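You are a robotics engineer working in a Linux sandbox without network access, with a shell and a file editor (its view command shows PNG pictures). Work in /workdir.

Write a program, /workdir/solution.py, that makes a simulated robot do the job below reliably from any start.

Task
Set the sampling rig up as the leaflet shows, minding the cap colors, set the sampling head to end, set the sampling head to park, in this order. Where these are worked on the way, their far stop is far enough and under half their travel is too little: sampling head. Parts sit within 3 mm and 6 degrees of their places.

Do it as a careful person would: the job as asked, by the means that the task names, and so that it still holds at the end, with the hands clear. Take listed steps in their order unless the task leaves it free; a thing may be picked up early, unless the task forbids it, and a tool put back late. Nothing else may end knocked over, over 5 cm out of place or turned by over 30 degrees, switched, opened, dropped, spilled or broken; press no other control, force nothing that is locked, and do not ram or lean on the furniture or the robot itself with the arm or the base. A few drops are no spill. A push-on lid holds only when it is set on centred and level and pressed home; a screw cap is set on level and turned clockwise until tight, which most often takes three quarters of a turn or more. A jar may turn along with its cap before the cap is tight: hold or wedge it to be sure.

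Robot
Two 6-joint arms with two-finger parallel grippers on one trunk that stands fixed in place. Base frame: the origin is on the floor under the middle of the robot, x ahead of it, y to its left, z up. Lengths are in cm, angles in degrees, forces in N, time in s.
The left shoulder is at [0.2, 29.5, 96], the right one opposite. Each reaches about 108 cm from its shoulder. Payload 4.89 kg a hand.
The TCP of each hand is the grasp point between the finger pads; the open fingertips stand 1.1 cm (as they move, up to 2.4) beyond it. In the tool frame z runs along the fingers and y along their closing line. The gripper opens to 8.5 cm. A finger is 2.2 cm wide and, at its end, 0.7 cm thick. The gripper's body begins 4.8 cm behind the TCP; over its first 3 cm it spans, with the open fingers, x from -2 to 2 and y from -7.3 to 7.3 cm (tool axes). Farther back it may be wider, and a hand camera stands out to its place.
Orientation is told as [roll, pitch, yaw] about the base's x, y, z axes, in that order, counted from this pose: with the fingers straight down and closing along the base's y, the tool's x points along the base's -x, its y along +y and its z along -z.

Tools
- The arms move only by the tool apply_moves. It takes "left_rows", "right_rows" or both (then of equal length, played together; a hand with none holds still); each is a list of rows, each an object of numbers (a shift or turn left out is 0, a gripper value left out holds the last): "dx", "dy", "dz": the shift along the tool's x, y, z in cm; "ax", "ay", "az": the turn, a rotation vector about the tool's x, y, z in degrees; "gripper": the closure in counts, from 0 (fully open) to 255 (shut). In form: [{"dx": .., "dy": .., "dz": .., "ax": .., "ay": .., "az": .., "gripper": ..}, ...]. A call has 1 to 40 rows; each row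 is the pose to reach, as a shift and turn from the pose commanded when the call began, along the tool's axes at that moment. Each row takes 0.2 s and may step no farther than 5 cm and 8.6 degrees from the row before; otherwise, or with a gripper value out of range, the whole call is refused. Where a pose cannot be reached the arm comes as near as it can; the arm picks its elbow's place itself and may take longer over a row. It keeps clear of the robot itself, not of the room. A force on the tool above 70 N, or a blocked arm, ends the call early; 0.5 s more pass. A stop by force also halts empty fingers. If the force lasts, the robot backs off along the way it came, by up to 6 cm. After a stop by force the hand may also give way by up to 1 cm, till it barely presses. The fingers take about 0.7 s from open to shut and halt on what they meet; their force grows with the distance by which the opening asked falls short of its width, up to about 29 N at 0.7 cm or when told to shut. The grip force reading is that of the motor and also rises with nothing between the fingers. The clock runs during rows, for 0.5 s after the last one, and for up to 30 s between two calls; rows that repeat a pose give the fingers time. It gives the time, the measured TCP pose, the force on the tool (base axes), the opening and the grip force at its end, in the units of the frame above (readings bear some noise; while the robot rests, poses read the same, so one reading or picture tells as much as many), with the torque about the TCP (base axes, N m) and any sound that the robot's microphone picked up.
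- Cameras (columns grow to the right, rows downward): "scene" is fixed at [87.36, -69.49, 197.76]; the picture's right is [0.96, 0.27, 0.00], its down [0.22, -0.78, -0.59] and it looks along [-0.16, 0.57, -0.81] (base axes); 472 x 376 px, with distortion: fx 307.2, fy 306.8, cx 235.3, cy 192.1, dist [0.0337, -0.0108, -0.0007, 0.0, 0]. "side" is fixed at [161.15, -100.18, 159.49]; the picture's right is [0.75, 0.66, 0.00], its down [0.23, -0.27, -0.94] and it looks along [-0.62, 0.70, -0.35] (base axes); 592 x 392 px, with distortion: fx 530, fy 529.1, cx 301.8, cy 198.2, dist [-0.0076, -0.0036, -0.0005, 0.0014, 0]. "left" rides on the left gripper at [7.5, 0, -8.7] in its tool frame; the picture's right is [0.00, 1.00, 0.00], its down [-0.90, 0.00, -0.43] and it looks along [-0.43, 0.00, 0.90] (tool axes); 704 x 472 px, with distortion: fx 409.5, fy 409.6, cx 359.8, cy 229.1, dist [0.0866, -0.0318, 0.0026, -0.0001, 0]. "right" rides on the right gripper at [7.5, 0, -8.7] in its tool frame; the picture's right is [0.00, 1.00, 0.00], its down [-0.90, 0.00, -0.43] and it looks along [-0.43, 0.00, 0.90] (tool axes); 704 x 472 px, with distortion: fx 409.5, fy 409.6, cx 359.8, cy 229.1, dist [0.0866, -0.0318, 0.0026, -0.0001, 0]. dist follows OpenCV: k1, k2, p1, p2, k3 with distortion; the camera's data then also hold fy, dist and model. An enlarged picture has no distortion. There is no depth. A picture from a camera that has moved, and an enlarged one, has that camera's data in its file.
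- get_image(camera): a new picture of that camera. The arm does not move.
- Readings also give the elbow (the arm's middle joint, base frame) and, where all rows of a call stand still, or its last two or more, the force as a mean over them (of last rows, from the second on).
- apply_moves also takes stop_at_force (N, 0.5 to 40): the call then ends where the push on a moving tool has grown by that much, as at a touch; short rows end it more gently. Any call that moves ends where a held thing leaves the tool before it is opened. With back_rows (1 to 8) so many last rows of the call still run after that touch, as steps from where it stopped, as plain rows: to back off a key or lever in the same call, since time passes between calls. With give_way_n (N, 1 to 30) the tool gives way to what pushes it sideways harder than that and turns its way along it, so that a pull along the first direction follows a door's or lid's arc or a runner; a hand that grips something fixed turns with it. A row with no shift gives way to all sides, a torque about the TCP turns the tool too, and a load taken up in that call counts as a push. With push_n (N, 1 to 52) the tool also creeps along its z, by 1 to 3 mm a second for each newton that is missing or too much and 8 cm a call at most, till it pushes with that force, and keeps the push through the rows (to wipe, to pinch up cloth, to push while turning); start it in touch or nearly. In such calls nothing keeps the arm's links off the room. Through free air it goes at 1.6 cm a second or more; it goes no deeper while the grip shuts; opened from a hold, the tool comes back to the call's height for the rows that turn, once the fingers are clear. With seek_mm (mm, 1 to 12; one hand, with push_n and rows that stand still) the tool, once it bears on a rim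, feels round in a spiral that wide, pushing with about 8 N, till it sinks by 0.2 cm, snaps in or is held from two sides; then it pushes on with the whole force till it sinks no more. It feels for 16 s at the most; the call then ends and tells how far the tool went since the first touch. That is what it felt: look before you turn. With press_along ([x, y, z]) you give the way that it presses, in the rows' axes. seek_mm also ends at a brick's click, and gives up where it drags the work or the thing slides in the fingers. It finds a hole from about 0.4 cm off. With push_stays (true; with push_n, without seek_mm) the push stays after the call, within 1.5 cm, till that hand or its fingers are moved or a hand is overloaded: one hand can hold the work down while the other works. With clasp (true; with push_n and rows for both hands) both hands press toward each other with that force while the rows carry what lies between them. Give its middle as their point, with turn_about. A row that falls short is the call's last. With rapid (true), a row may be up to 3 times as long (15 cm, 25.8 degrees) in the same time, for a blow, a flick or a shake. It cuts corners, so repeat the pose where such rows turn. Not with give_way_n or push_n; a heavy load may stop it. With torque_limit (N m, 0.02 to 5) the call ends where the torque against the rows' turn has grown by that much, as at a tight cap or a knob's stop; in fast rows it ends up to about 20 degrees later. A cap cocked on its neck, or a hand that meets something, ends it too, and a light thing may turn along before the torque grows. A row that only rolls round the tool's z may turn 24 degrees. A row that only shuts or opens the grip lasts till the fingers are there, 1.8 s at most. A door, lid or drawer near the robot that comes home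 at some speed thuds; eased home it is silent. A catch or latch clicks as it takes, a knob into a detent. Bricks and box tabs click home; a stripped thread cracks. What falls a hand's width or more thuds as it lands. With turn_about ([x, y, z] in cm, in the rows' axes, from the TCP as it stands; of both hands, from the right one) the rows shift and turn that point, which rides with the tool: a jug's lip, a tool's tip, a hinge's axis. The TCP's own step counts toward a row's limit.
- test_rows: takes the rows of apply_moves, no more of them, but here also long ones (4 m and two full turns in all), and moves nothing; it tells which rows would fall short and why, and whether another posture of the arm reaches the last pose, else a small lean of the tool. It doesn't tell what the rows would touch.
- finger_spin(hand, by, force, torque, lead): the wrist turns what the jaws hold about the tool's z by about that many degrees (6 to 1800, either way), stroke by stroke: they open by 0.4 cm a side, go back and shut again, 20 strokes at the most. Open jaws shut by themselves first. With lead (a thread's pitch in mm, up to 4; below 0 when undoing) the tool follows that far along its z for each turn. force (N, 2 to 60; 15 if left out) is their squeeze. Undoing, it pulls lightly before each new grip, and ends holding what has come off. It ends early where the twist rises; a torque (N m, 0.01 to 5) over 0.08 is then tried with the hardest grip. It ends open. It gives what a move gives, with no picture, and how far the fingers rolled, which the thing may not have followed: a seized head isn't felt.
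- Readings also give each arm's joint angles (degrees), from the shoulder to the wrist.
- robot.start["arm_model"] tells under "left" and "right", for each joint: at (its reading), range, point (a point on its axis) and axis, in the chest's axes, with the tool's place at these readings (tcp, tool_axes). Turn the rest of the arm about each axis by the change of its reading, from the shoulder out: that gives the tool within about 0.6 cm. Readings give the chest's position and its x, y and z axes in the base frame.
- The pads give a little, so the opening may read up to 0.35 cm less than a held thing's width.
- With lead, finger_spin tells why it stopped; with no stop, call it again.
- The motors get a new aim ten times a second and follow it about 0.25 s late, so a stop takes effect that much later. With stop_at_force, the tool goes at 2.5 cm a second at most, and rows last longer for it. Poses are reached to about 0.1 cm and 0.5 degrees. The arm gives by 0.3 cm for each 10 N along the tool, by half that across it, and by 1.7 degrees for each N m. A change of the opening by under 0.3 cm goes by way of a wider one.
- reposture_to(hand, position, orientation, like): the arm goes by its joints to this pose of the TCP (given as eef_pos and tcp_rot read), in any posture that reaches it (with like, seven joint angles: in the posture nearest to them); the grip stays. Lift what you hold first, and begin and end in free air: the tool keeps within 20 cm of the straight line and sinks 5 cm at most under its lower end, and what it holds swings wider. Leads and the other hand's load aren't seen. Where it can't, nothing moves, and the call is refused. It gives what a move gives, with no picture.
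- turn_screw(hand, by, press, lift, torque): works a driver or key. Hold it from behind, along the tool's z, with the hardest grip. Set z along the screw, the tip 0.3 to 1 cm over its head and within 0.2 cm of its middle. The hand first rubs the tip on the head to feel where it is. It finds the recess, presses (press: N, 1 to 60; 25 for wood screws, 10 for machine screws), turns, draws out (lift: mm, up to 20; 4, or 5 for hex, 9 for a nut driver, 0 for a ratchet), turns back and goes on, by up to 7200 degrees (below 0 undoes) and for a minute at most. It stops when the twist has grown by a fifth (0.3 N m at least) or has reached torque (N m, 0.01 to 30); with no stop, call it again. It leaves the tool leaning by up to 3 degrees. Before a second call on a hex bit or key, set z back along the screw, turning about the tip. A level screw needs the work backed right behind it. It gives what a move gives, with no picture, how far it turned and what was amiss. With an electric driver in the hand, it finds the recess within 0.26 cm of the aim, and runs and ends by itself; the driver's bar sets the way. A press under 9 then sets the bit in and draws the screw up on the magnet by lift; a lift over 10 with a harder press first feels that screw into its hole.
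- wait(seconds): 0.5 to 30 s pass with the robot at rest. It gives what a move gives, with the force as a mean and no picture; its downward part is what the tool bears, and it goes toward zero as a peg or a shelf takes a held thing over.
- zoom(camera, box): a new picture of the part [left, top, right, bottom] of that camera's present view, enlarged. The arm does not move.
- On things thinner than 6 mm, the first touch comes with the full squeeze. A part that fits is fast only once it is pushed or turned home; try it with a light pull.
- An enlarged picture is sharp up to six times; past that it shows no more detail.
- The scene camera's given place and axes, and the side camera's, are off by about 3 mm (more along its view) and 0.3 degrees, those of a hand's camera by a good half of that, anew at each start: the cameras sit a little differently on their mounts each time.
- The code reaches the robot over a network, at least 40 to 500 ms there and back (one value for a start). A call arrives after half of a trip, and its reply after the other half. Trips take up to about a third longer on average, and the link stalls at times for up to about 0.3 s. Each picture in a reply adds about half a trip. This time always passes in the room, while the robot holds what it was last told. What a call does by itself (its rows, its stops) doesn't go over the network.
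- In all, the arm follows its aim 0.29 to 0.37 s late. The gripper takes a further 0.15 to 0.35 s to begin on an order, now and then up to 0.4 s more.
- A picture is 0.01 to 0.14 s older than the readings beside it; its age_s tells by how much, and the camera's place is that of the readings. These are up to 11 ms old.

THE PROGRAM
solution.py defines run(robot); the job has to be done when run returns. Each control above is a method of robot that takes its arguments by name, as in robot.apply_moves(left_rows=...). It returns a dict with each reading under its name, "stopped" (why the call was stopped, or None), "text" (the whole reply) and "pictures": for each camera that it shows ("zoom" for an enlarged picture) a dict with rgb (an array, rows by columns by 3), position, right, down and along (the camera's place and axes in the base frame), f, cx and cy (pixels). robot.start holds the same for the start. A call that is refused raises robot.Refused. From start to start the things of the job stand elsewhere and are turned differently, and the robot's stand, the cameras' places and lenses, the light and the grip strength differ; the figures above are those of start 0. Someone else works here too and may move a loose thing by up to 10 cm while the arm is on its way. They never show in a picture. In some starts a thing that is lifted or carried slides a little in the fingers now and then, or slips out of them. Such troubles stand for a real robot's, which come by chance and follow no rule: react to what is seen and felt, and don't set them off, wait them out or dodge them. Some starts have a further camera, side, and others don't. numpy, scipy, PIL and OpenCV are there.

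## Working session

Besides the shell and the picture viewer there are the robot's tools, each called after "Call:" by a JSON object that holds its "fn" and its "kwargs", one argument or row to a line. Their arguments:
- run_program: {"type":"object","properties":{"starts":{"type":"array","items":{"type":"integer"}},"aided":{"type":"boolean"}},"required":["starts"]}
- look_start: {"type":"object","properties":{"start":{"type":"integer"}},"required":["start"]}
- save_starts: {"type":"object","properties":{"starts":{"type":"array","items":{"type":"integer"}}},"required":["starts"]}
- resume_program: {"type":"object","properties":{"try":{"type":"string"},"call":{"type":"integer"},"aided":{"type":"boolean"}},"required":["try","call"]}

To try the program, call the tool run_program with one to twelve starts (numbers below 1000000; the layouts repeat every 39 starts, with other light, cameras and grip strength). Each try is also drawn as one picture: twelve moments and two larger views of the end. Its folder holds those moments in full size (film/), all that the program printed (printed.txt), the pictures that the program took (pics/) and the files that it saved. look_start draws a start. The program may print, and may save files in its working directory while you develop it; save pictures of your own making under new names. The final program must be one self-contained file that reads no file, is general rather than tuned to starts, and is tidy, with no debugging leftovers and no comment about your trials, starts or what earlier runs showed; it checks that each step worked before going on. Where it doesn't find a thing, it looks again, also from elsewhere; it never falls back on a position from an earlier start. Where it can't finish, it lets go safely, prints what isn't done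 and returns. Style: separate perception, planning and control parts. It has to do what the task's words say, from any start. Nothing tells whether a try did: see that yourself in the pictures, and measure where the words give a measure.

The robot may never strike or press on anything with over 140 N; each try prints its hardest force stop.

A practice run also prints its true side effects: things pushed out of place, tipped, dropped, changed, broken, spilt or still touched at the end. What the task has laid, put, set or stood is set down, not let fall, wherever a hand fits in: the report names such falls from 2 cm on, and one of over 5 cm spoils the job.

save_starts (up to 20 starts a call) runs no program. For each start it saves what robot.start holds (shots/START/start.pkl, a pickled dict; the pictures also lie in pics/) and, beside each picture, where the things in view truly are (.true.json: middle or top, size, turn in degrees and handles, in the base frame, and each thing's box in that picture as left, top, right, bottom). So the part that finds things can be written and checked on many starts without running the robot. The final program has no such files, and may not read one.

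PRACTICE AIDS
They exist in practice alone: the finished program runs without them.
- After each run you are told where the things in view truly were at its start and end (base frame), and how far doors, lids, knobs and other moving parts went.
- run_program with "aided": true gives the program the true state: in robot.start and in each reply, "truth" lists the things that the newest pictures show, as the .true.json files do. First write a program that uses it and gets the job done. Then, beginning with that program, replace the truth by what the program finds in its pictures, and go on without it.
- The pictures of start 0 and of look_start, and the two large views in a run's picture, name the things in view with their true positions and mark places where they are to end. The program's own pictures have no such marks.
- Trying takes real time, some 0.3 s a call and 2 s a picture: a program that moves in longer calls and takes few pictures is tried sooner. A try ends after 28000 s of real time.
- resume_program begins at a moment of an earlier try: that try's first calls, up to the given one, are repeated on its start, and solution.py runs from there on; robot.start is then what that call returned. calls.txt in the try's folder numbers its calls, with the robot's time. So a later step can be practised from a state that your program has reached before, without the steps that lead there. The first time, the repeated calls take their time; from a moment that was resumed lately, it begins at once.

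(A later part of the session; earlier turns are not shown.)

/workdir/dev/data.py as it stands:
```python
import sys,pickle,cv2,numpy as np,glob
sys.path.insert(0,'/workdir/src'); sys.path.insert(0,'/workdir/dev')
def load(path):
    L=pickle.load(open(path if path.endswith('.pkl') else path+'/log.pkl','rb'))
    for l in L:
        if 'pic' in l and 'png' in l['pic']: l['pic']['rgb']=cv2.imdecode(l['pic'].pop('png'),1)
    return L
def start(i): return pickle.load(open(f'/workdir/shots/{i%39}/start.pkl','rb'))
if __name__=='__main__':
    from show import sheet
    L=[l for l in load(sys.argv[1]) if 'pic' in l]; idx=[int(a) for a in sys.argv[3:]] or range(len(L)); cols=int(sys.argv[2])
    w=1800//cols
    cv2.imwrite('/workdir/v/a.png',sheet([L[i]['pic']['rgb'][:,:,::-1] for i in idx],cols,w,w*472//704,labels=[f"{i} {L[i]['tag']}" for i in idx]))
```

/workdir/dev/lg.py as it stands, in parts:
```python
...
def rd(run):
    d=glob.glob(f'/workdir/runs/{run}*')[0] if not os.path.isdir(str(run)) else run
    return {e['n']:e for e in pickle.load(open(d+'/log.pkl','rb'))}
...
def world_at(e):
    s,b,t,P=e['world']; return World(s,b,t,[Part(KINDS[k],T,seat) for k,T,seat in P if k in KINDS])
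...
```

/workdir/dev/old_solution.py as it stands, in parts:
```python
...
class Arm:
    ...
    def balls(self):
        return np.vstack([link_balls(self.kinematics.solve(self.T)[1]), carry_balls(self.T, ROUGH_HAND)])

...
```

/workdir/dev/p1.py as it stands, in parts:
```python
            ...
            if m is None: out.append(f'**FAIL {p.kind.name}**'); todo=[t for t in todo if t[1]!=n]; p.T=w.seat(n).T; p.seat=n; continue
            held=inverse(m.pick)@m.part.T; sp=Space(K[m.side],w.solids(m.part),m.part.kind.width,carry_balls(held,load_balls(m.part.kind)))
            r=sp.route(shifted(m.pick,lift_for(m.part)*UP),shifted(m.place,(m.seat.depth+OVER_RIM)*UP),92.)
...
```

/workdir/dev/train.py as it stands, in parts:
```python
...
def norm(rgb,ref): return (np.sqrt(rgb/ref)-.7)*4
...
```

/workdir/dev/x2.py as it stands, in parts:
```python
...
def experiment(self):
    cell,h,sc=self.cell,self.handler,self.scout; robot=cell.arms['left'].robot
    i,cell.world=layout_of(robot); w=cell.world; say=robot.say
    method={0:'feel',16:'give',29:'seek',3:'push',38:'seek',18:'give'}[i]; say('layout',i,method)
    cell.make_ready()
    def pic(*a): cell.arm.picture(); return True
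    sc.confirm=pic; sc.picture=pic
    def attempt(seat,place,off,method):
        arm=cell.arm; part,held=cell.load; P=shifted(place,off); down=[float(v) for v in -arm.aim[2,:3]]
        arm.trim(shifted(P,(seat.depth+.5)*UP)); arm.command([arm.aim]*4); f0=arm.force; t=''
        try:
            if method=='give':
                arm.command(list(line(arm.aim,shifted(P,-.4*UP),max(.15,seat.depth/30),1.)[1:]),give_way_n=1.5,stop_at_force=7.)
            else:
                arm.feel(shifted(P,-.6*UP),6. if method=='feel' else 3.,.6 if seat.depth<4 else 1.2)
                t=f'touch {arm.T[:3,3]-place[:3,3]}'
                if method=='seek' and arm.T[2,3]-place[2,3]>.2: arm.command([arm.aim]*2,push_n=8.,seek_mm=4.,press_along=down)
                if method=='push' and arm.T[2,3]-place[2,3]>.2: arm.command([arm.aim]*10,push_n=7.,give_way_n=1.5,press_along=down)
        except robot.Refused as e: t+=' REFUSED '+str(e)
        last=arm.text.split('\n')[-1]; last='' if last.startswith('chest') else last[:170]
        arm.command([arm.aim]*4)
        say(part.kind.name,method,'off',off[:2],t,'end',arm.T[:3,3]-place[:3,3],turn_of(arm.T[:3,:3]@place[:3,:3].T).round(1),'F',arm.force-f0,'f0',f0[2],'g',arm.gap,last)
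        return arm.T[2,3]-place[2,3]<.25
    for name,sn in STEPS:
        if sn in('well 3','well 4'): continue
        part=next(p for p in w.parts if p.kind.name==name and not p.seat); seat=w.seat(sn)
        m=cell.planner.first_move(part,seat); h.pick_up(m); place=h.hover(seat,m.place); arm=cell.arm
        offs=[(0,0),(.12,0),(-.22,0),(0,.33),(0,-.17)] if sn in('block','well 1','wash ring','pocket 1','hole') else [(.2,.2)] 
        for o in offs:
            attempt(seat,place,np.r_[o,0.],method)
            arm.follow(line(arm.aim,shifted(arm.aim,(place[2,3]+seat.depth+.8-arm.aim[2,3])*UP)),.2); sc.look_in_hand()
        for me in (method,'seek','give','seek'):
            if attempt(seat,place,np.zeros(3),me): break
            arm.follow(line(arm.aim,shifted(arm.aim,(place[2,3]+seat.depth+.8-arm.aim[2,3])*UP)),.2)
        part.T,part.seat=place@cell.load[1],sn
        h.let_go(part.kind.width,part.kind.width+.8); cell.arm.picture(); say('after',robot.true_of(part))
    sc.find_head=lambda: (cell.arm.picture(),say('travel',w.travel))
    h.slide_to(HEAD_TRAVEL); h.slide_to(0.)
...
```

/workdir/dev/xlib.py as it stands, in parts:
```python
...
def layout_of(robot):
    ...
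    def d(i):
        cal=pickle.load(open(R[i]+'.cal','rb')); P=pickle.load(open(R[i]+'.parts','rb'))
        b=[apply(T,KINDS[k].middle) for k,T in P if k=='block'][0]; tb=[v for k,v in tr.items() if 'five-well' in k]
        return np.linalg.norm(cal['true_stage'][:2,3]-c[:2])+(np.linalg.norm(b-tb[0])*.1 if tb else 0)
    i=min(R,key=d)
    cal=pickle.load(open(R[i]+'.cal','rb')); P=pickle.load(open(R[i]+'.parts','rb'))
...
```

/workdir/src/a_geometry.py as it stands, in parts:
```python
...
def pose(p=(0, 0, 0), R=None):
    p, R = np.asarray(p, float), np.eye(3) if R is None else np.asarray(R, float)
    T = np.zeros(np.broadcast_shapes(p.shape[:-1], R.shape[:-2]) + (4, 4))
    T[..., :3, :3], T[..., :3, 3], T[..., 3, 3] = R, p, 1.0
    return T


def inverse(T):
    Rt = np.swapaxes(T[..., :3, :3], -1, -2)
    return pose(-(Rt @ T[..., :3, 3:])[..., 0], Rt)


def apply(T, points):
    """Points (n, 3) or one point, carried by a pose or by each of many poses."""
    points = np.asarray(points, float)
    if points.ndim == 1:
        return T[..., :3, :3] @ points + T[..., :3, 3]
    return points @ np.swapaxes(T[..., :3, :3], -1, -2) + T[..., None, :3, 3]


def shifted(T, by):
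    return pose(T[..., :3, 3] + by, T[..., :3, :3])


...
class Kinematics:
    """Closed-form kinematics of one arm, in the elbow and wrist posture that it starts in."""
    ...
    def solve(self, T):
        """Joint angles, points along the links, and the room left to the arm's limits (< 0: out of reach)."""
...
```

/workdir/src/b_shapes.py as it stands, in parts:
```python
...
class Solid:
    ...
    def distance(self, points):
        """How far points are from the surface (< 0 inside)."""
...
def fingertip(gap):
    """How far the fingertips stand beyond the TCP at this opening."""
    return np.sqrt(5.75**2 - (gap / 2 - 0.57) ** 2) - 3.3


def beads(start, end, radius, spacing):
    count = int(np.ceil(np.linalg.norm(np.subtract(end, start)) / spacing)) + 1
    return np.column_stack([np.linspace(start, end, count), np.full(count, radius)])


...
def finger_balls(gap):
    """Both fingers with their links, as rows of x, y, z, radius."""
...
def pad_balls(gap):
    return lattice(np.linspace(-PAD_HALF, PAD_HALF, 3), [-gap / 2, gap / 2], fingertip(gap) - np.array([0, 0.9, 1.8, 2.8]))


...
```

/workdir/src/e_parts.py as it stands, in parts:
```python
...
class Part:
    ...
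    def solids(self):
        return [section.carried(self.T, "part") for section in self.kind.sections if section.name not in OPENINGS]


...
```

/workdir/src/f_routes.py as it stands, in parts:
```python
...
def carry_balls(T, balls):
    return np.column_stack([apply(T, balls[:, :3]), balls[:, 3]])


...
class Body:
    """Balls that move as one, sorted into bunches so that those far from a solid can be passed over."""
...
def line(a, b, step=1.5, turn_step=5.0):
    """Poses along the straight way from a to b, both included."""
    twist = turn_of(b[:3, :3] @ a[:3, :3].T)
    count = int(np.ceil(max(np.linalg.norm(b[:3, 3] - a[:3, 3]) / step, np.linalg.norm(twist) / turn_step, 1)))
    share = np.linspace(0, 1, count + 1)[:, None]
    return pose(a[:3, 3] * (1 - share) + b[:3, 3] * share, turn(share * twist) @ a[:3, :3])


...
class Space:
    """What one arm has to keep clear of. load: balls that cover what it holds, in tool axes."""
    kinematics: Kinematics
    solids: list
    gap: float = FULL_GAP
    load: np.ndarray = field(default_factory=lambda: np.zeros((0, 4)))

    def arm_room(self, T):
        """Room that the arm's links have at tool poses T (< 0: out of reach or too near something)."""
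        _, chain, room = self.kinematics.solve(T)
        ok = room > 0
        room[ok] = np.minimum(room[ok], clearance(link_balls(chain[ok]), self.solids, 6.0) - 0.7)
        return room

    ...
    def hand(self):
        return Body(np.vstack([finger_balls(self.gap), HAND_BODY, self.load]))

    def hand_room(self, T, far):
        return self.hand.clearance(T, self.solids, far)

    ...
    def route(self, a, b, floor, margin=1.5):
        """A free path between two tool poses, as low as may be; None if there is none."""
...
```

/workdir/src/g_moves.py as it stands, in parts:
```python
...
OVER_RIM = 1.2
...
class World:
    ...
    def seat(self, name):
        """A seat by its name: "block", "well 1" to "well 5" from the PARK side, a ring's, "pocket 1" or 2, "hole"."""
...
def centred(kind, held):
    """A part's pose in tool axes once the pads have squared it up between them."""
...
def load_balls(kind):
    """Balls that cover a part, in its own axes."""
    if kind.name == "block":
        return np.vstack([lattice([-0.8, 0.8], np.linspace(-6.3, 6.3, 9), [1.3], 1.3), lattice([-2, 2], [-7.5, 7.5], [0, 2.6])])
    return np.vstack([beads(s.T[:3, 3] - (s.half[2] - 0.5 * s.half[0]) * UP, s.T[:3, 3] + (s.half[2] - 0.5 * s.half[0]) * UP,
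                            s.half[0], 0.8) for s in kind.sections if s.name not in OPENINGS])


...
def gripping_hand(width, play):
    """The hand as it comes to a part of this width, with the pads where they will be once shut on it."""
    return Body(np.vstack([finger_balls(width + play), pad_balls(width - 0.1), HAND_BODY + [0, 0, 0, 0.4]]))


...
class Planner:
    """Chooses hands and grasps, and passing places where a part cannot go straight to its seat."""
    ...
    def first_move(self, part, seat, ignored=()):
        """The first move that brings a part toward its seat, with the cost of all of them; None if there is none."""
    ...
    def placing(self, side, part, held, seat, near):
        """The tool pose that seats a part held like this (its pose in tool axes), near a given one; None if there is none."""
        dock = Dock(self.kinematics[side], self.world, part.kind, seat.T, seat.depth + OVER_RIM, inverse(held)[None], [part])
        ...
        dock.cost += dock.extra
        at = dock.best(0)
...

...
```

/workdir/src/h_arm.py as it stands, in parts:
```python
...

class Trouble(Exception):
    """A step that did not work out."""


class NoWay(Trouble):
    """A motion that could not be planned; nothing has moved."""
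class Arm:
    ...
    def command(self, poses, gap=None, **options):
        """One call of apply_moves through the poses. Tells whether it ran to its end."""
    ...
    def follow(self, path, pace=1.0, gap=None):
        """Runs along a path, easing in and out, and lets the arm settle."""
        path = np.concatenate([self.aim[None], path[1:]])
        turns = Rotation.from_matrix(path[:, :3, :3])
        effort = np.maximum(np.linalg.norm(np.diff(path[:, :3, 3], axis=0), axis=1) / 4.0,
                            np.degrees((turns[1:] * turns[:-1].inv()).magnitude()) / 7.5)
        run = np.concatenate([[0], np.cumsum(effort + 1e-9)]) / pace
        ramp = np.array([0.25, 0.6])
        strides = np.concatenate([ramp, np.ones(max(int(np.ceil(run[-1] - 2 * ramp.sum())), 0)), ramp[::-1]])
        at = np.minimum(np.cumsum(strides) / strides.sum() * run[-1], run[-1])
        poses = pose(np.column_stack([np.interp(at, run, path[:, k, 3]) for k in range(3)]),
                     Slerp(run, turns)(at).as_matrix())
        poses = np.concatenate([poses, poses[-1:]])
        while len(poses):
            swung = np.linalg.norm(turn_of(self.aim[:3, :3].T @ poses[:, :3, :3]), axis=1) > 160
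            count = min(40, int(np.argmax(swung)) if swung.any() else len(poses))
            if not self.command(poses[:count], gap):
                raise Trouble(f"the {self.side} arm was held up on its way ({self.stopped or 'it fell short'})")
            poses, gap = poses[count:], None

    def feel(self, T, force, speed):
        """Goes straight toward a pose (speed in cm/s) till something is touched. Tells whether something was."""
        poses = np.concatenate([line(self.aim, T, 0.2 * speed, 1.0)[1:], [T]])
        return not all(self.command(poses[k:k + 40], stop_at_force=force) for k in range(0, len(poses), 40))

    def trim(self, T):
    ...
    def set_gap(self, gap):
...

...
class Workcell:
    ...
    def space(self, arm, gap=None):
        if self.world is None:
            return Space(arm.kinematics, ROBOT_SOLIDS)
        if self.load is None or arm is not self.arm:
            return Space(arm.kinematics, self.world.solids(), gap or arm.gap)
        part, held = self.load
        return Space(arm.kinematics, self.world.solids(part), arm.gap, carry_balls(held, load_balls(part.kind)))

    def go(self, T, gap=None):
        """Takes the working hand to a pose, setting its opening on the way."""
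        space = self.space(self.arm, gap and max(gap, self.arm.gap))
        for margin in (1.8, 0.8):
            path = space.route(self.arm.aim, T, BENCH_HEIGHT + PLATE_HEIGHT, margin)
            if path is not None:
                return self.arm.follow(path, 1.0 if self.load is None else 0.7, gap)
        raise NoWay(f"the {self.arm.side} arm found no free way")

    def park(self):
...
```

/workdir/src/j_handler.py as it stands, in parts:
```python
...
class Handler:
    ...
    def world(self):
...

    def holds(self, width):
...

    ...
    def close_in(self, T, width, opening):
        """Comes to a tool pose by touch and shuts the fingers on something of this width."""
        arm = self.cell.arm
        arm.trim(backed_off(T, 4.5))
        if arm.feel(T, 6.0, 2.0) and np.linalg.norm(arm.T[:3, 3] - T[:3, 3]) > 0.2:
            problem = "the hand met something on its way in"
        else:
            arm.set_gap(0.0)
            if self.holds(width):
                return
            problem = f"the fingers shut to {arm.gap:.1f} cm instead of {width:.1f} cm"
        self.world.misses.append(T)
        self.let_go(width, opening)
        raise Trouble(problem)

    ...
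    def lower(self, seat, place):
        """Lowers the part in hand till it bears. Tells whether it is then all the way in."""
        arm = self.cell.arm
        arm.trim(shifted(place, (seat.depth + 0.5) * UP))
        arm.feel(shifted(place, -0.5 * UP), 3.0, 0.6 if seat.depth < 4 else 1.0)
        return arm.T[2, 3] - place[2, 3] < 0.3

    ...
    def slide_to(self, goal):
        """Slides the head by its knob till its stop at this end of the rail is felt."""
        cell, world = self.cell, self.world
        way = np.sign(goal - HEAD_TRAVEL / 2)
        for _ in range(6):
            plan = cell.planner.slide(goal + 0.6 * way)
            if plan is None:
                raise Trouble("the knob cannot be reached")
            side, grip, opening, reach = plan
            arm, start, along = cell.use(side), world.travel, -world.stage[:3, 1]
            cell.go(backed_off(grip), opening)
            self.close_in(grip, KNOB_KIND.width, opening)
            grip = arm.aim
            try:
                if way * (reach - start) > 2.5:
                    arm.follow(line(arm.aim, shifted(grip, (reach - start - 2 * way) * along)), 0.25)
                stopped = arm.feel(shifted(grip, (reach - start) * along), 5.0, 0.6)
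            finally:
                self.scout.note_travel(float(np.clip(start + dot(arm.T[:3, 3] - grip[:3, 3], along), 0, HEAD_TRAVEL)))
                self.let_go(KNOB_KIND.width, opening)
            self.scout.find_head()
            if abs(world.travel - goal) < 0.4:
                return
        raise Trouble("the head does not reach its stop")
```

```bash
cd /workdir; for r in 0 16 3; do grep -v look_in_hand runs/014_start$r/notes.txt | cut -c1-330 | grep '^\['; done
```

```text
[0 0s] layout 0 feel
[2 9s] first_move block right tilts 15/15 to block cost 0.8 open 5.1
[7 23s] close_in gap 4.0 off [0.03 0.06 0.08] F [ 0.29 -0.37 -0.05]
[14 40s] block feel off [0. 0.] touch [-0.02  0.03  0.02] end [-0.01  0.02  0.02] [ 0.   0.1 -0.1] F [-0.05  0.01  0.66] f0 -3.66 g 4.0 stopped in row 17 (right hand): the force on the tool changed by as much as was asked; the commanded pose now lies on the row's line, as far along as the tool got
[20 52s] block feel off [0.12 0.  ] touch [ 0.04 -0.04  0.01] end [ 0.04 -0.04  0.02] [ 0.  -0.1 -0. ] F [-0.63  0.69  0.66] f0 -3.78 g 4.0 stopped in row 15 (right hand): the force on the tool changed by as much as was asked; the commanded pose now lies on the row's line, as far along as the tool got
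[26 63s] block feel off [-0.22  0.  ] touch [-0.1   0.04  0.71] end [-0.11  0.03  0.73] [ 0.1 -0.2 -0. ] F [1.36 0.23 0.33] f0 -3.55 g 4.0 stopped in row 9 (right hand): the force on the tool changed by as much as was asked; the commanded pose now lies on the row's line, as far along as the tool got
[32 74s] block feel off [0.   0.33] touch [-0.01  0.31  0.47] end [-0.01  0.31  0.48] [ 0.2 -0.1  0.1] F [-0.5   0.31  1.34] f0 -3.45 g 4.0 stopped in row 12 (right hand): the force on the tool changed by as much as was asked; the commanded pose now lies on the row's line, as far along as the tool got
[38 86s] block feel off [ 0.   -0.17] touch [-0.01 -0.06  0.34] end [ 0.   -0.07  0.38] [-0.1 -0.1 -0. ] F [-0.67  2.53 -0.04] f0 -3.32 g 4.0 stopped in row 13 (right hand): the force on the tool changed by as much as was asked; the commanded pose now lies on the row's line, as far along as the tool got
[44 98s] block feel off [0. 0.] touch [ 0.01 -0.01  0.01] end [ 0.03 -0.    0.01] [-0.3 -0.1  0.1] F [-0.33  0.14  0.47] f0 -3.61 g 4.0 stopped in row 16 (right hand): the force on the tool changed by as much as was asked; the commanded pose now lies on the row's line, as far along as the tool got
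[47 102s] after err [-0.02  0.09 -0.  ] tilt 0.0/0
[47 102s] first_move blue vial right tilts 0/0 to well 1 cost 0.5 open 3.5
[53 120s] close_in gap 1.48 off [-0.01  0.01  0.01] F [-0.13 -0.12  0.14]
[60 143s] blue vial feel off [0. 0.] touch [-0.01 -0.01 -0.09] end [-0.01 -0.01 -0.09] [0.1 0.2 0. ] F [ 0.53 -0.12  0.39] f0 -0.21 g 1.48 stopped in row 27 (right hand): the force on the tool changed by as much as was asked; the commanded pose now lies on the row's line, as far along as the tool got
[66 154s] blue vial feel off [0.12 0.  ] touch [ 0.08 -0.03  1.7 ] end [ 0.11 -0.02  1.72] [ 0.2 -0.2  0. ] F [-0.23 -0.41  0.31] f0 -0.08 g 1.48 stopped in row 11 (right hand): the force on the tool changed by as much as was asked; the commanded pose now lies on the row's line, as far along as the tool got
[72 166s] blue vial feel off [-0.22  0.  ] touch [-0.08 -0.04  1.75] end [-0.15 -0.06  1.78] [-0.3 -0.4  0. ] F [ 1.05 -0.02  0.87] f0 -0.18 g 1.48 stopped in row 11 (right hand): the force on the tool changed by as much as was asked; the commanded pose now lies on the row's line, as far along as the tool got
[78 176s] blue vial feel off [0.   0.33] touch [-0.08  0.36  1.94] end [-0.07  0.36  1.94] [0.1 0.3 0. ] F [-0.01  0.11  0.31] f0 -0.09 g 1.48 stopped in row 10 (right hand): the force on the tool changed by as much as was asked; the commanded pose now lies on the row's line, as far along as the tool got
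[84 187s] blue vial feel off [ 0.   -0.17] touch [-0.02 -0.15  1.64] end [-0.02 -0.15  1.66] [ 0.4 -0.1  0. ] F [ 0.4   2.63 -0.12] f0 -0.17 g 1.48 stopped in row 11 (right hand): the force on the tool changed by as much as was asked; the commanded pose now lies on the row's line, as far along as the tool got
[90 202s] blue vial feel off [0. 0.] touch [ 0.01  0.02 -0.07] end [ 0.01  0.02 -0.07] [-0.3 -0.2  0. ] F [ 0.18 -0.26  0.34] f0 -0.04 g 1.48 stopped in row 27 (right hand): the force on the tool changed by as much as was asked; the commanded pose now lies on the row's line, as far along as the tool got
[93 206s] after err [-0.02 -0.01  0.05] tilt 0.0/0
[93 206s] first_move red vial right tilts 0/0 to well 2 cost 0.5 open 3.5
[98 218s] close_in gap 1.46 off [0.04 0.   0.02] F [-0.08 -0.06  0.15]
[105 234s] red vial feel off [0.2 0.2] touch [0.16 0.16 1.95] end [0.16 0.17 1.96] [-0.1 -0.1 -0.2] F [ 0.16 -0.18  0.34] f0 -0.28 g 1.46 stopped in row 9 (right hand): the force on the tool changed by as much as was asked; the commanded pose now lies on the row's line, as far along as the tool got
[111 248s] red vial feel off [0. 0.] touch [-0.06 -0.01 -0.05] end [-0.06 -0.01 -0.05] [-0.1  0.3  0.3] F [0.41 0.06 0.53] f0 -0.18 g 1.46 stopped in row 27 (right hand): the force on the tool changed by as much as was asked; the commanded pose now lies on the row's line, as far along as the tool got
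[114 252s] after err [ 0.08 -0.01  0.05] tilt 0.0/0
[114 252s] first_move yellow vial right tilts 15/15 to well 5 cost 0.6 open 3.5
[120 271s] close_in gap 1.46 off [ 0.03 -0.07 -0.05] F [0.17 0.06 0.17]
[129 299s] yellow vial feel off [0.2 0.2] touch [0.17 0.11 1.86] end [0.19 0.2  1.89] [-0.3  0.1 -0.3] F [-0.81 -1.43  1.24] f0 -0.07 g 1.46 stopped in row 10 (right hand): the force on the tool changed by as much as was asked; the commanded pose now lies on the row's line, as far along as the tool got
[135 313s] yellow vial feel off [0. 0.] touch [ 0.04  0.02 -0.03] end [ 0.04  0.02 -0.03] [0.3 0.  0.3] F [-0.12 -0.37  0.03] f0 0.14 g 1.46 stopped in row 26 (right hand): the force on the tool changed by as much as was asked; the commanded pose now lies on the row's line, as far along as the tool got
[138 318s] after err [-0.03 -0.01  0.05] tilt 0.0/0
[138 318s] first_move cream cup right tilts 15/15 to wash ring cost 0.3 open 5.2
[143 332s] close_in gap 3.09 off [0.03 0.01 0.09] F [ 0.06  0.01 -0.05]
[145 343s] STOPPED stopped in row 35 (right hand): the force on the tool passed its limit at 70 N (the readings are from after the stop); the commanded pose is now the measured one
[145 343s] hover raised the right arm was held up on its way (stopped in row 35 (right hand): the force on the tool passed its limit at 70 N (the readings are from after the stop); the commanded pose is now the measured one)
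[0 0s] layout 16 give
[2 9s] first_move block left tilts 15/15 to block cost 0.8 open 5.1
[7 23s] close_in gap 4.01 off [-0.22  0.02  0.12] F [0.35 0.11 0.25]
[14 38s] block give off [0. 0.]  end [ 0.04 -0.01  0.  ] [-0.   0.1  0.2] F [-0.11  0.58  0.83] f0 -3.41 g 4.01 stopped in row 12 (left hand): the force on the tool changed by as much as was asked; the commanded pose now lies on the row's line, as far along as the tool got
[20 47s] block give off [0.12 0.  ]  end [ 0.1  -0.05  0.62] [-0.4  0.1  0.2] F [-0.77  1.09 -0.38] f0 -3.57 g 4.01 stopped in row 9 (left hand): the force on the tool changed by as much as was asked; the commanded pose now lies on the row's line, as far along as the tool got
[26 56s] block give off [-0.22  0.  ]  end [-0.25 -0.03  0.88] [-0.1  0.5  0.1] F [-0.05 -0.02  0.55] f0 -3.62 g 4.01 stopped in row 7 (left hand): the force on the tool changed by as much as was asked; the commanded pose now lies on the row's line, as far along as the tool got
[32 65s] block give off [0.   0.33]  end [0.01 0.18 0.67] [ 0.4 -0.1  0.1] F [-0.08 -0.73  0.1 ] f0 -3.49 g 4.01 stopped in row 10 (left hand): the force on the tool changed by as much as was asked; the commanded pose now lies on the row's line, as far along as the tool got
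[38 74s] block give off [ 0.   -0.17]  end [ 0.05 -0.07  0.68] [-0.4 -0.2  0. ] F [0.07 0.74 0.28] f0 -3.62 g 4.01 stopped in row 9 (left hand): the force on the tool changed by as much as was asked; the commanded pose now lies on the row's line, as far along as the tool got
[44 84s] block give off [0. 0.]  end [0.04 0.06 0.  ] [-0.3 -0.  -0. ] F [-0.01  0.23  0.4 ] f0 -3.46 g 4.01 stopped in row 12 (left hand): the force on the tool changed by as much as was asked; the commanded pose now lies on the row's line, as far along as the tool got
[47 88s] after err [-0.01 -0.01  0.  ] tilt 0.0/0
[47 88s] first_move blue vial right tilts 0/0 to well 1 cost 0.5 open 3.0
[49 100s] STOPPED stopped in row 23 (right hand): the held thing left the tool; the commanded pose is now the measured one
[49 100s] pick_up raised the right arm was held up on its way (stopped in row 23 (right hand): the held thing left the tool; the commanded pose is now the measured one)
[0 0s] layout 0 feel
[2 9s] first_move block right tilts 15/15 to block cost 0.8 open 5.1
[7 22s] close_in gap 4.0 off [ 0.03 -0.08 -0.04] F [-0.02 -0.18  0.06]
[14 38s] block feel off [0. 0.] touch [-0.02 -0.   -0.01] end [-0.02 -0.01 -0.01] [-0.  -0.1  0.1] F [0.13 0.02 0.43] f0 -3.61 g 4.0 stopped in row 15 (right hand): the force on the tool changed by as much as was asked; the commanded pose now lies on the row's line, as far along as the tool got
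[20 48s] block feel off [0.12 0.  ] touch [0.07 0.06 0.54] end [0.07 0.07 0.58] [ 0.  -0.  -0.1] F [-0.85  0.53 -0.03] f0 -3.86 g 4.0 stopped in row 10 (right hand): the force on the tool changed by as much as was asked; the commanded pose now lies on the row's line, as far along as the tool got
[26 58s] block feel off [-0.22  0.  ] touch [-0.23 -0.05  0.86] end [-0.12 -0.08  0.89] [0.1 0.4 0. ] F [0.17 0.04 0.25] f0 -3.62 g 4.0 stopped in row 9 (right hand): the force on the tool changed by as much as was asked; the commanded pose now lies on the row's line, as far along as the tool got
[32 68s] block feel off [0.   0.33] touch [0.03 0.32 0.39] end [0.04 0.31 0.39] [ 0.1 -0.1  0.1] F [0.1  0.07 0.63] f0 -3.71 g 4.0 stopped in row 13 (right hand): the force on the tool changed by as much as was asked; the commanded pose now lies on the row's line, as far along as the tool got
[38 79s] block feel off [ 0.   -0.17] touch [-0.05 -0.13  0.23] end [-0.05 -0.14  0.24] [ 0.3 -0.2 -0. ] F [ 2.16  5.09 -1.73] f0 -3.47 g 4.0 stopped in row 12 (right hand): the force on the tool changed by as much as was asked; the commanded pose now lies on the row's line, as far along as the tool got
[44 90s] block feel off [0. 0.] touch [-0.03 -0.04 -0.01] end [-0.04 -0.05  0.01] [-0.3 -0.2 -0. ] F [2.93 0.39 1.  ] f0 -3.64 g 4.0 stopped in row 17 (right hand): the force on the tool changed by as much as was asked; the commanded pose now lies on the row's line, as far along as the tool got
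[47 94s] after err [ 0.08  0.09 -0.  ] tilt 0.0/0
[47 94s] first_move blue vial right tilts 0/0 to well 1 cost 0.5 open 3.5
[55 116s] close_in raised the fingers shut to 0.0 cm instead of 1.5 cm
[55 116s] pick_up raised the fingers shut to 0.0 cm instead of 1.5 cm
```

```bash
cd /workdir; python3 dev/lg.py 014_start0 m 138-147; python3 dev/lg.py 014_start16 m 44-50; ls runs/014_start0/film runs/014_start16/film
```

```text
138 pic experiment
139 apply_moves r 17 {} 323.2 [85.34, -30.9, 100.63] [0.1, 15.0, 90.0] F [0.4, 0.2, 0.9] [-0.02, 0.02, 0.0] g 5.22 0.1  
140 pic pic
141 apply_moves r 5 {} 325.7 [85.29, -31.23, 99.25] [0.1, 15.0, 90.0] F [0.4, 0.0, -0.4] [-0.02, -0.02, 0.01] g 5.22 0.0  
142 apply_moves r 13 {'stop_at_force': 6.0} 329.2 [85.41, -32.41, 94.84] [0.1, 15.0, 90.0] F [0.4, 0.3, 0.0] [0.0, -0.01, -0.01] g 5.22 0.1  
143 apply_moves r 2 {} 331.7 [85.41, -32.4, 94.85] [0.1, 15.0, 90.0] F [-0.3, -0.3, 0.3] [0.03, 0.02, 0.01] g 3.09 28.9  {'right_mean force': [0.06, 0.01, -0.05]}
144 apply_moves r 8 {} 334.4 [85.33, -32.4, 98.83] [0.1, 15.0, 90.0] F [0.1, -1.0, -0.2] [-0.05, 0.0, 0.02] g 3.09 28.5  
145 apply_moves r 36 {} 342.6 [70.53, 12.57, 101.29] [-0.4, 15.2, -174.3] F [0.2, -0.8, -0.5] [0.04, 0.02, -0.02] g 3.09 29.2 stopped in row 35 (right hand): the force on the tool passed 
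146 apply_moves r 37 {} 351.2 [55.9, -65.98, 129.81] [-5.5, 0.2, 26.8] F [0.0, 0.3, -0.1] [-0.06, 0.01, -0.03] g 3.09 29.2  
147 apply_moves r 18 {} 355.7 [27.69, -73.04, 134.04] [0.0, 0.0, -54.8] F [0.1, -0.4, -0.1] [0.01, -0.01, -0.03] g 3.09 28.2  
44 apply_moves l 4 {} 84.3 [60.53, 6.05, 95.8] [0.0, 15.4, 90.0] F [-0.1, -0.4, -3.2] [-0.03, 0.01, -0.01] g 4.01 40.1  {'left_mean force': [-0.02, 0.19, -3.06]}
45 apply_moves l 2 {} 85.8 [60.53, 6.05, 95.8] [0.0, 15.4, 90.1] F [0.1, -1.1, 0.5] [-0.03, 0.03, 0.0] g 4.77 0.1  {'left_mean force': [0.04, 0.01, -0.6]}
46 apply_moves l 8 {} 88.2 [60.55, 7.67, 101.5] [0.0, 15.4, 90.1] F [0.4, -0.2, -0.9] [-0.01, -0.02, -0.01] g 4.77 0.0  
47 pic experiment
48 apply_moves l 24 {} 95.1 [27.96, 73.14, 134.0] [0.2, 0.0, 55.0] F [-0.8, 0.6, -0.2] [0.02, -0.02, -0.04] g 4.77 0.0  
49 apply_moves r 23 {} 100.5 [75.11, -24.75, 105.21] [3.7, -0.4, -151.4] F [-3.7, -3.9, 5.3] [-0.18, 0.07, -0.1] g 3.08 2.0 stopped in row 23 (right hand): the held thing left the tool 
50 apply_moves r 24 {} 106.2 [28.51, -73.74, 133.17] [0.4, 0.4, -54.4] F [0.4, -0.3, 0.8] [-0.04, 0.01, 0.0] g 3.04 0.0  
runs/014_start0/film:
00_0s.png
01_21s.png
02_50s.png
03_69s.png
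04_90s.png
05_109s.png
06_141s.png
07_168s.png
08_200s.png
09_238s.png
10_304s.png
11_356s.png

runs/014_start16/film:
00_0s.png
01_16s.png
02_21s.png
03_36s.png
04_47s.png
05_52s.png
06_64s.png
07_69s.png
08_80s.png
09_95s.png
10_101s.png
11_106s.png
```

View /workdir/runs/014_start16/film.png

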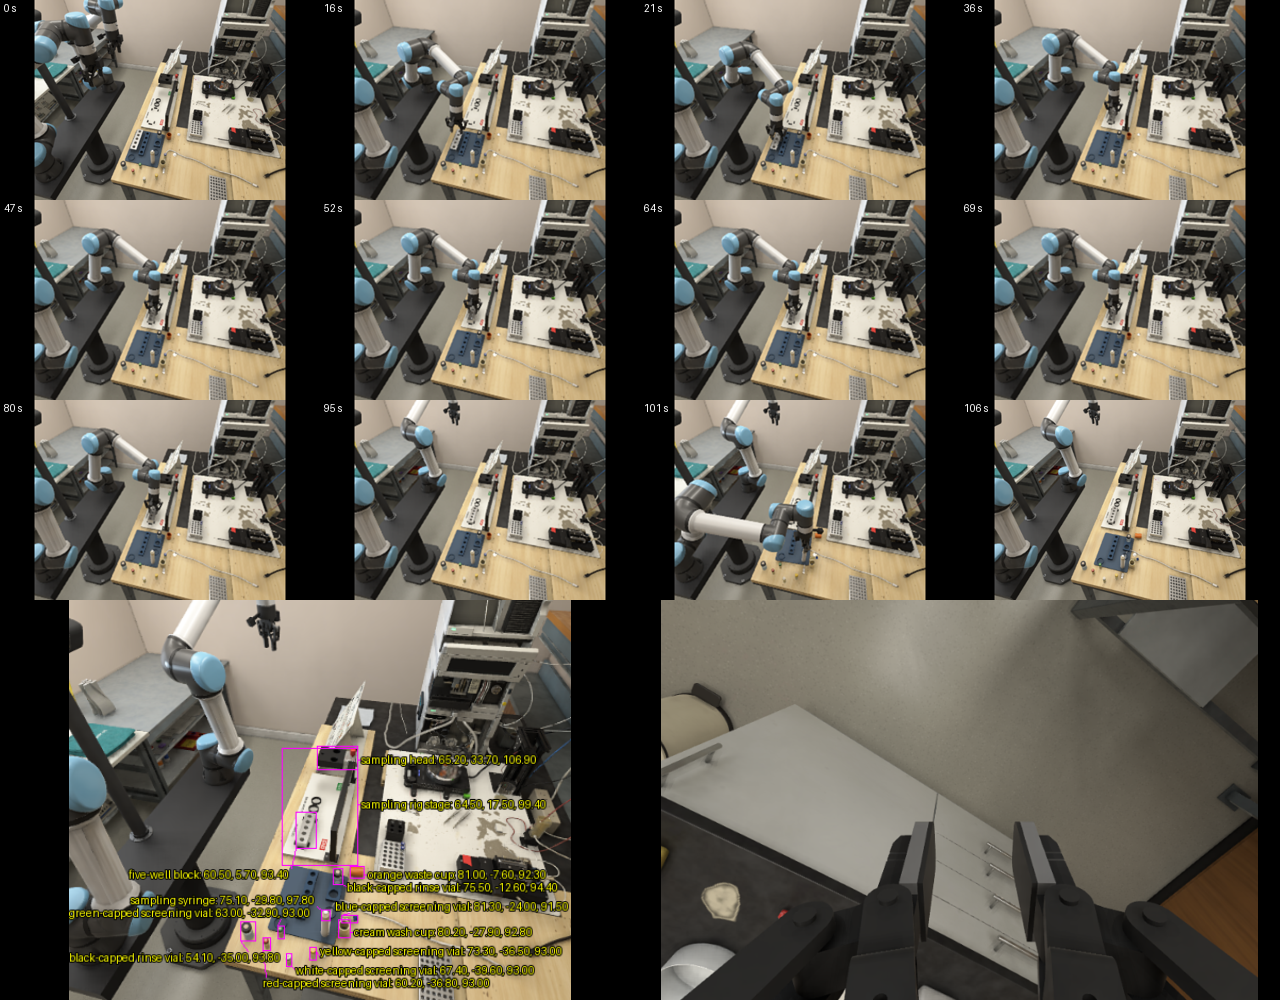

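```bash
cd /workdir; cat > dev/t9.py <<'E'
from lg import *
from data import start
L=rd('014_start0'); w=world_at(L[140]); K=Kinematics(start(0),'right')
def T_of(n,s='right'):
    r=L[n]['reply']; return pose(r[s+'_eef_pos'],Rotation.from_euler('xyz',r[s+'_tcp_rot'],degrees=True).as_matrix()@TOOL_DOWN)
part=[p for p in w.parts if p.kind.name=='cream cup'][0]; held=centred(part.kind,inverse(T_of(143))@part.T)
pl=Planner({'right':K},w); seat=w.seat('wash ring'); m=pl.first_move(part,seat); place=pl.placing('right',part,held,seat,m.place)
sp=Space(K,w.solids(part),3.09,carry_balls(held,load_balls(part.kind)))
path=sp.route(T_of(144),shifted(place,(seat.depth+OVER_RIM)*UP),92.1,1.8)
q=K.solve(path)[0]
for k in list(range(0,len(path),5))+[len(path)-1]: print(path[k,:3,3],Rotation.from_matrix(path[k,:3,:3]@TOOL_DOWN).as_euler('xyz',degrees=True).round(),q[k].round(),sp.hand_room(path[k:k+1],9.),sp.arm_room(path[k:k+1]))
T=T_of(145); print(T[:3,3],L[145]['reply']['right_joint angles'],K.solve(T)[0])
B=carry_balls(T,np.vstack([finger_balls(3.1),HAND_BODY]))
for s in w.solids(part):
    d=s.distance(B[:,:3])-B[:,3]
    if d.min()<5: print(s.name,d.min().round(2),apply(inverse(T),B[d.argmin(),:3]))
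print(L[145]['reply']['text'])
E
python3 dev/t9.py
```

```text
[ 85.33 -32.4   98.83] [ 0. 15. 90.] [  2.  46.  48.  94. 105. -88.] [3.26] [5.3]
[ 84.09 -32.55 105.9 ] [ 0. 15. 90.] [  2.  44.  42.  85. 105. -88.] [3.96] [4.76]
[ 82.02 -32.8  112.68] [ 0. 15. 90.] [  2.  41.  36.  77. 105. -88.] [5.93] [3.38]
[ 80.05 -31.58 118.1 ] [ 0. 15. 93.] [  3.  40.  30.  71. 105. -90.] [9.] [2.16]
[ 78.46 -24.48 118.1 ] [  0.  15. 108.] [   8.   37.   37.   76.  105. -100.] [9.] [3.45]
[ 76.86 -17.37 118.1 ] [  0.  15. 123.] [  13.   36.   40.   80.  104. -110.] [6.51] [4.14]
[ 75.27 -10.27 118.1 ] [  0.  15. 138.] [  19.   36.   40.   83.  103. -120.] [6.99] [4.22]
[ 73.68  -3.17 118.1 ] [  0.  15. 153.] [  24.   37.   38.   85.  102. -130.] [8.06] [3.68]
[ 72.09   3.94 118.1 ] [  0.  15. 168.] [  28.   41.   32.   85.  100. -141.] [9.] [2.52]
[ 70.5   11.04 118.1 ] [   0.   15. -177.] [  32.   47.   22.   82.   97. -151.] [8.81] [0.74]
[ 70.18  12.46 112.46] [   0.   15. -174.] [  33.   44.   35.   93.   97. -154.] [4.38] [3.17]
[ 70.18  12.46 105.42] [   0.   15. -174.] [  33.   43.   48.  104.   97. -154.] [1.46] [4.34]
[70.18 12.46 98.37] [   0.   15. -174.] [  33.   44.   56.  114.   97. -154.] [0.41] [3.06]
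[70.18 12.46 98.37] [   0.   15. -174.] [  33.   44.   56.  114.   97. -154.] [0.41] [3.06]
[ 70.53  12.57 101.29] [33.0, 43.9, 0.0, 52.5, 110.1, 96.5, -153.5] [  32.98   43.85   52.61  110.21   96.54 -153.57]
head 0.2 [ 0.5  -5.81 -6.56]
t: 342.6
left_eef_pos: [27.79, 73.16, 133.92]
left_tcp_rot: [0.1, -0.1, 54.9]
left_wrist_force: [-0.1, -0.3, 1.1]
left_wrist_torque: [0.03, 0.04, 0.0]
left_finger_gap: 8.52
left_grasp_force: 0.1
left_joint angles: [-75.7, -10.8, 0.0, 69.5, 58.8, 90.0, -20.8]
left_elbow: [4.78, 33.95, 137.46]
right_eef_pos: [70.53, 12.57, 101.29]
right_tcp_rot: [-0.4, 15.2, -174.3]
right_wrist_force: [0.2, -0.8, -0.5]
right_wrist_torque: [0.04, 0.02, -0.02]
right_finger_gap: 3.09
right_grasp_force: 29.2
right_joint angles: [33.0, 43.9, 0.0, 52.5, 110.1, 96.5, -153.5]
right_elbow: [30.22, -25.42, 126.68]
right joints allow a turn about the tool's z of: [320.0, -20.0]
chest position: [0.02, 0.01, 96.02]
chest axes: [[1.0, 0.0, -0.0001], [0.0, 1.0, 0.0001], [0.0001, -0.0001, 1.0]]
stops so far: 1, the hardest at 70 N
stopped in row 35 (right hand): the force on the tool passed its limit at 70 N (the readings are from after the stop); the commanded pose is now the measured one
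```

```bash
cd /workdir; python3 - <<'E'
s=open('src/f_routes.py').read()
s=s.replace('''    """What one arm has to keep clear of. load: balls that cover what it holds, in tool axes."""
    kinematics: Kinematics
    solids: list
    gap: float = FULL_GAP
''','''    """What one arm has to keep clear of. gaps: the openings it goes with; load: balls that cover what it holds."""
    kinematics: Kinematics
    solids: list
    gaps: tuple = (FULL_GAP,)
''').replace('''        return Body(np.vstack([finger_balls(self.gap), HAND_BODY, self.load]))
''','''        between = [beads((0, -gap / 2, z), (0, gap / 2, z), PAD_HALF, 1.2) for gap in self.gaps
                   for z in fingertip(gap) - np.array([PAD_HALF, 3.2])]
        return Body(np.vstack([*map(finger_balls, self.gaps), *between, HAND_BODY, self.load]))
''')
open('src/f_routes.py','w').write(s)
s=open('src/g_moves.py').read()
s=s.replace('''    return Body(np.vstack([finger_balls(width + play), pad_balls(width - 0.1), HAND_BODY + [0, 0, 0, 0.4]]))
''','''    balls = np.vstack([finger_balls(width + play), pad_balls(width - 0.1), HAND_BODY])
    balls[balls[:, 3] > 0, 3] += 0.4
    return Body(balls)
''')
open('src/g_moves.py','w').write(s)
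s=open('src/h_arm.py').read()
s=s.replace('''        """Runs along a path, easing in and out, and lets the arm settle."""''','''        """Runs along a path at a pace (one, or one for each of its steps), easing in and out, and lets the arm settle."""''')
s=s.replace("run = np.concatenate([[0], np.cumsum(effort + 1e-9)]) / pace","run = np.concatenate([[0], np.cumsum(effort / pace + 1e-9)])")
s=s.replace('''    def feel(self, T, force, speed):
        """Goes straight toward a pose (speed in cm/s) till something is touched. Tells whether something was."""
        poses = np.concatenate([line(self.aim, T, 0.2 * speed, 1.0)[1:], [T]])
        return not all(self.command(poses[k:k + 40], stop_at_force=force) for k in range(0, len(poses), 40))
''','''    def feel(self, goals, force, speed):
        """Goes straight from pose to pose (speed in cm/s) till something is touched. Tells whether something was."""
        legs = [line(a, b, 0.2 * speed, speed)[1:] for a, b in zip([self.aim, *goals], goals)]
        poses = np.concatenate(legs + [goals[-1:]])
        return not all(self.command(poses[k:k + 40], stop_at_force=force) for k in range(0, len(poses), 40))
''')
s=s.replace('''            return Space(arm.kinematics, self.world.solids(), gap or arm.gap)
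''','''            return Space(arm.kinematics, self.world.solids(), (arm.gap, gap) if gap else (arm.gap,))
''').replace("self.world.solids(part), arm.gap, carry","self.world.solids(part), (arm.gap,), carry")
s=s.replace('''        space = self.space(self.arm, gap and max(gap, self.arm.gap))
        for margin in (1.8, 0.8):
            path = space.route(self.arm.aim, T, BENCH_HEIGHT + PLATE_HEIGHT, margin)
            if path is not None:
                return self.arm.follow(path, 1.0 if self.load is None else 0.7, gap)
        raise NoWay(f"the {self.arm.side} arm found no free way")
''','''        space = self.space(self.arm, gap)
        for margin in (2.5, 1.5, 0.6):
            path = space.route(self.arm.aim, T, BENCH_HEIGHT + PLATE_HEIGHT, margin)
            if path is not None:
                return self.travel(path, space.hand_room(path, 6.0), gap)
        raise NoWay(f"the {self.arm.side} arm found no free way")

    def travel(self, path, room, gap):
        """Runs along a path, the slower the less room there is; where it is tight, by touch."""
        room = np.minimum(room[1:], room[:-1])
        pace = np.clip(ndimage.minimum_filter1d(room, 5) / 5, 0.3, 1.0 if self.load is None else 0.75)
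        for tight, steps in itertools.groupby(range(len(room)), lambda k: room[k] < TIGHT):
            steps = np.array(list(steps))
            if not tight:
                self.arm.follow(path[steps[0]:steps[-1] + 2], pace[steps], gap)
                gap = None
            elif self.arm.feel(path[steps + 1], 10.0, 2.5):
                raise Trouble(f"the {self.arm.side} arm touched something on its way")
        if gap is not None:
            self.arm.set_gap(gap)
''')
s=s.replace('''

class Trouble(Exception):''','''
TIGHT = 1.0


class Trouble(Exception):''',1)
open('src/h_arm.py','w').write(s)
s=open('src/j_handler.py').read()
s=s.replace("arm.feel(T, 6.0, 2.0)","arm.feel([T], 6.0, 2.0)").replace("arm.feel(shifted(place, -0.5 * UP), 3.0","arm.feel([shifted(place, -0.5 * UP)], 3.0").replace("arm.feel(shifted(grip, (reach - start) * along), 5.0","arm.feel([shifted(grip, (reach - start) * along)], 5.0")
open('src/j_handler.py','w').write(s)
s=open('dev/p1.py').read(); s=s.replace("w.solids(m.part),m.part.kind.width,","w.solids(m.part),(m.part.kind.width,),"); open('dev/p1.py','w').write(s)
s=open('dev/xlib.py').read()
s=s.replace("""        b=[apply(T,KINDS[k].middle) for k,T in P if k=='block'][0]; tb=[v for k,v in tr.items() if 'five-well' in k]
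        return np.linalg.norm(cal['true_stage'][:2,3]-c[:2])+(np.linalg.norm(b-tb[0])*.1 if tb else 0)
""","""        A=np.array([t['centre'] for t in robot.start['truth']])
        return np.linalg.norm(cal['true_stage'][:2,3]-c[:2])+sum(min(np.linalg.norm(A-apply(T,KINDS[k].middle),axis=1).min(),2) for k,T in P)
""")
open('dev/xlib.py','w').write(s)
s=open('dev/x2.py').read()
s=s.replace("{0:'feel',16:'give',29:'seek',3:'push',38:'seek',18:'give'}","{0:'feel',16:'seek',29:'seek',3:'push',38:'push',18:'feel'}")
s=s.replace("arm.feel(shifted(P,-.6*UP),6. if method=='feel' else 3.,.6 if seat.depth<4 else 1.2)","arm.feel([shifted(P,-.6*UP)],14. if method=='feel' else 3.,.8 if seat.depth<4 else 1.5)")
s=s.replace("last='' if last.startswith('chest') else last[:170]","last='' if last.startswith('chest') else 'stop' if 'changed by as much' in last else last[:200]")
s=s.replace("offs=[(0,0),(.12,0),(-.22,0),(0,.33),(0,-.17)]","offs=[(.12,0),(-.22,0),(0,.33),(0,-.17)]").replace("if sn in('well 3','well 4')","if sn in('well 2','well 3','well 4')")
s=s.replace("(method,'seek','give','seek')","(method,'seek','seek')").replace("arm.command([arm.aim]*4); f0","f0")
open('dev/x2.py','w').write(s)
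E
cp dev/x2.py solution.py; python3 -c "import solution"
```

```text
(no output)
```

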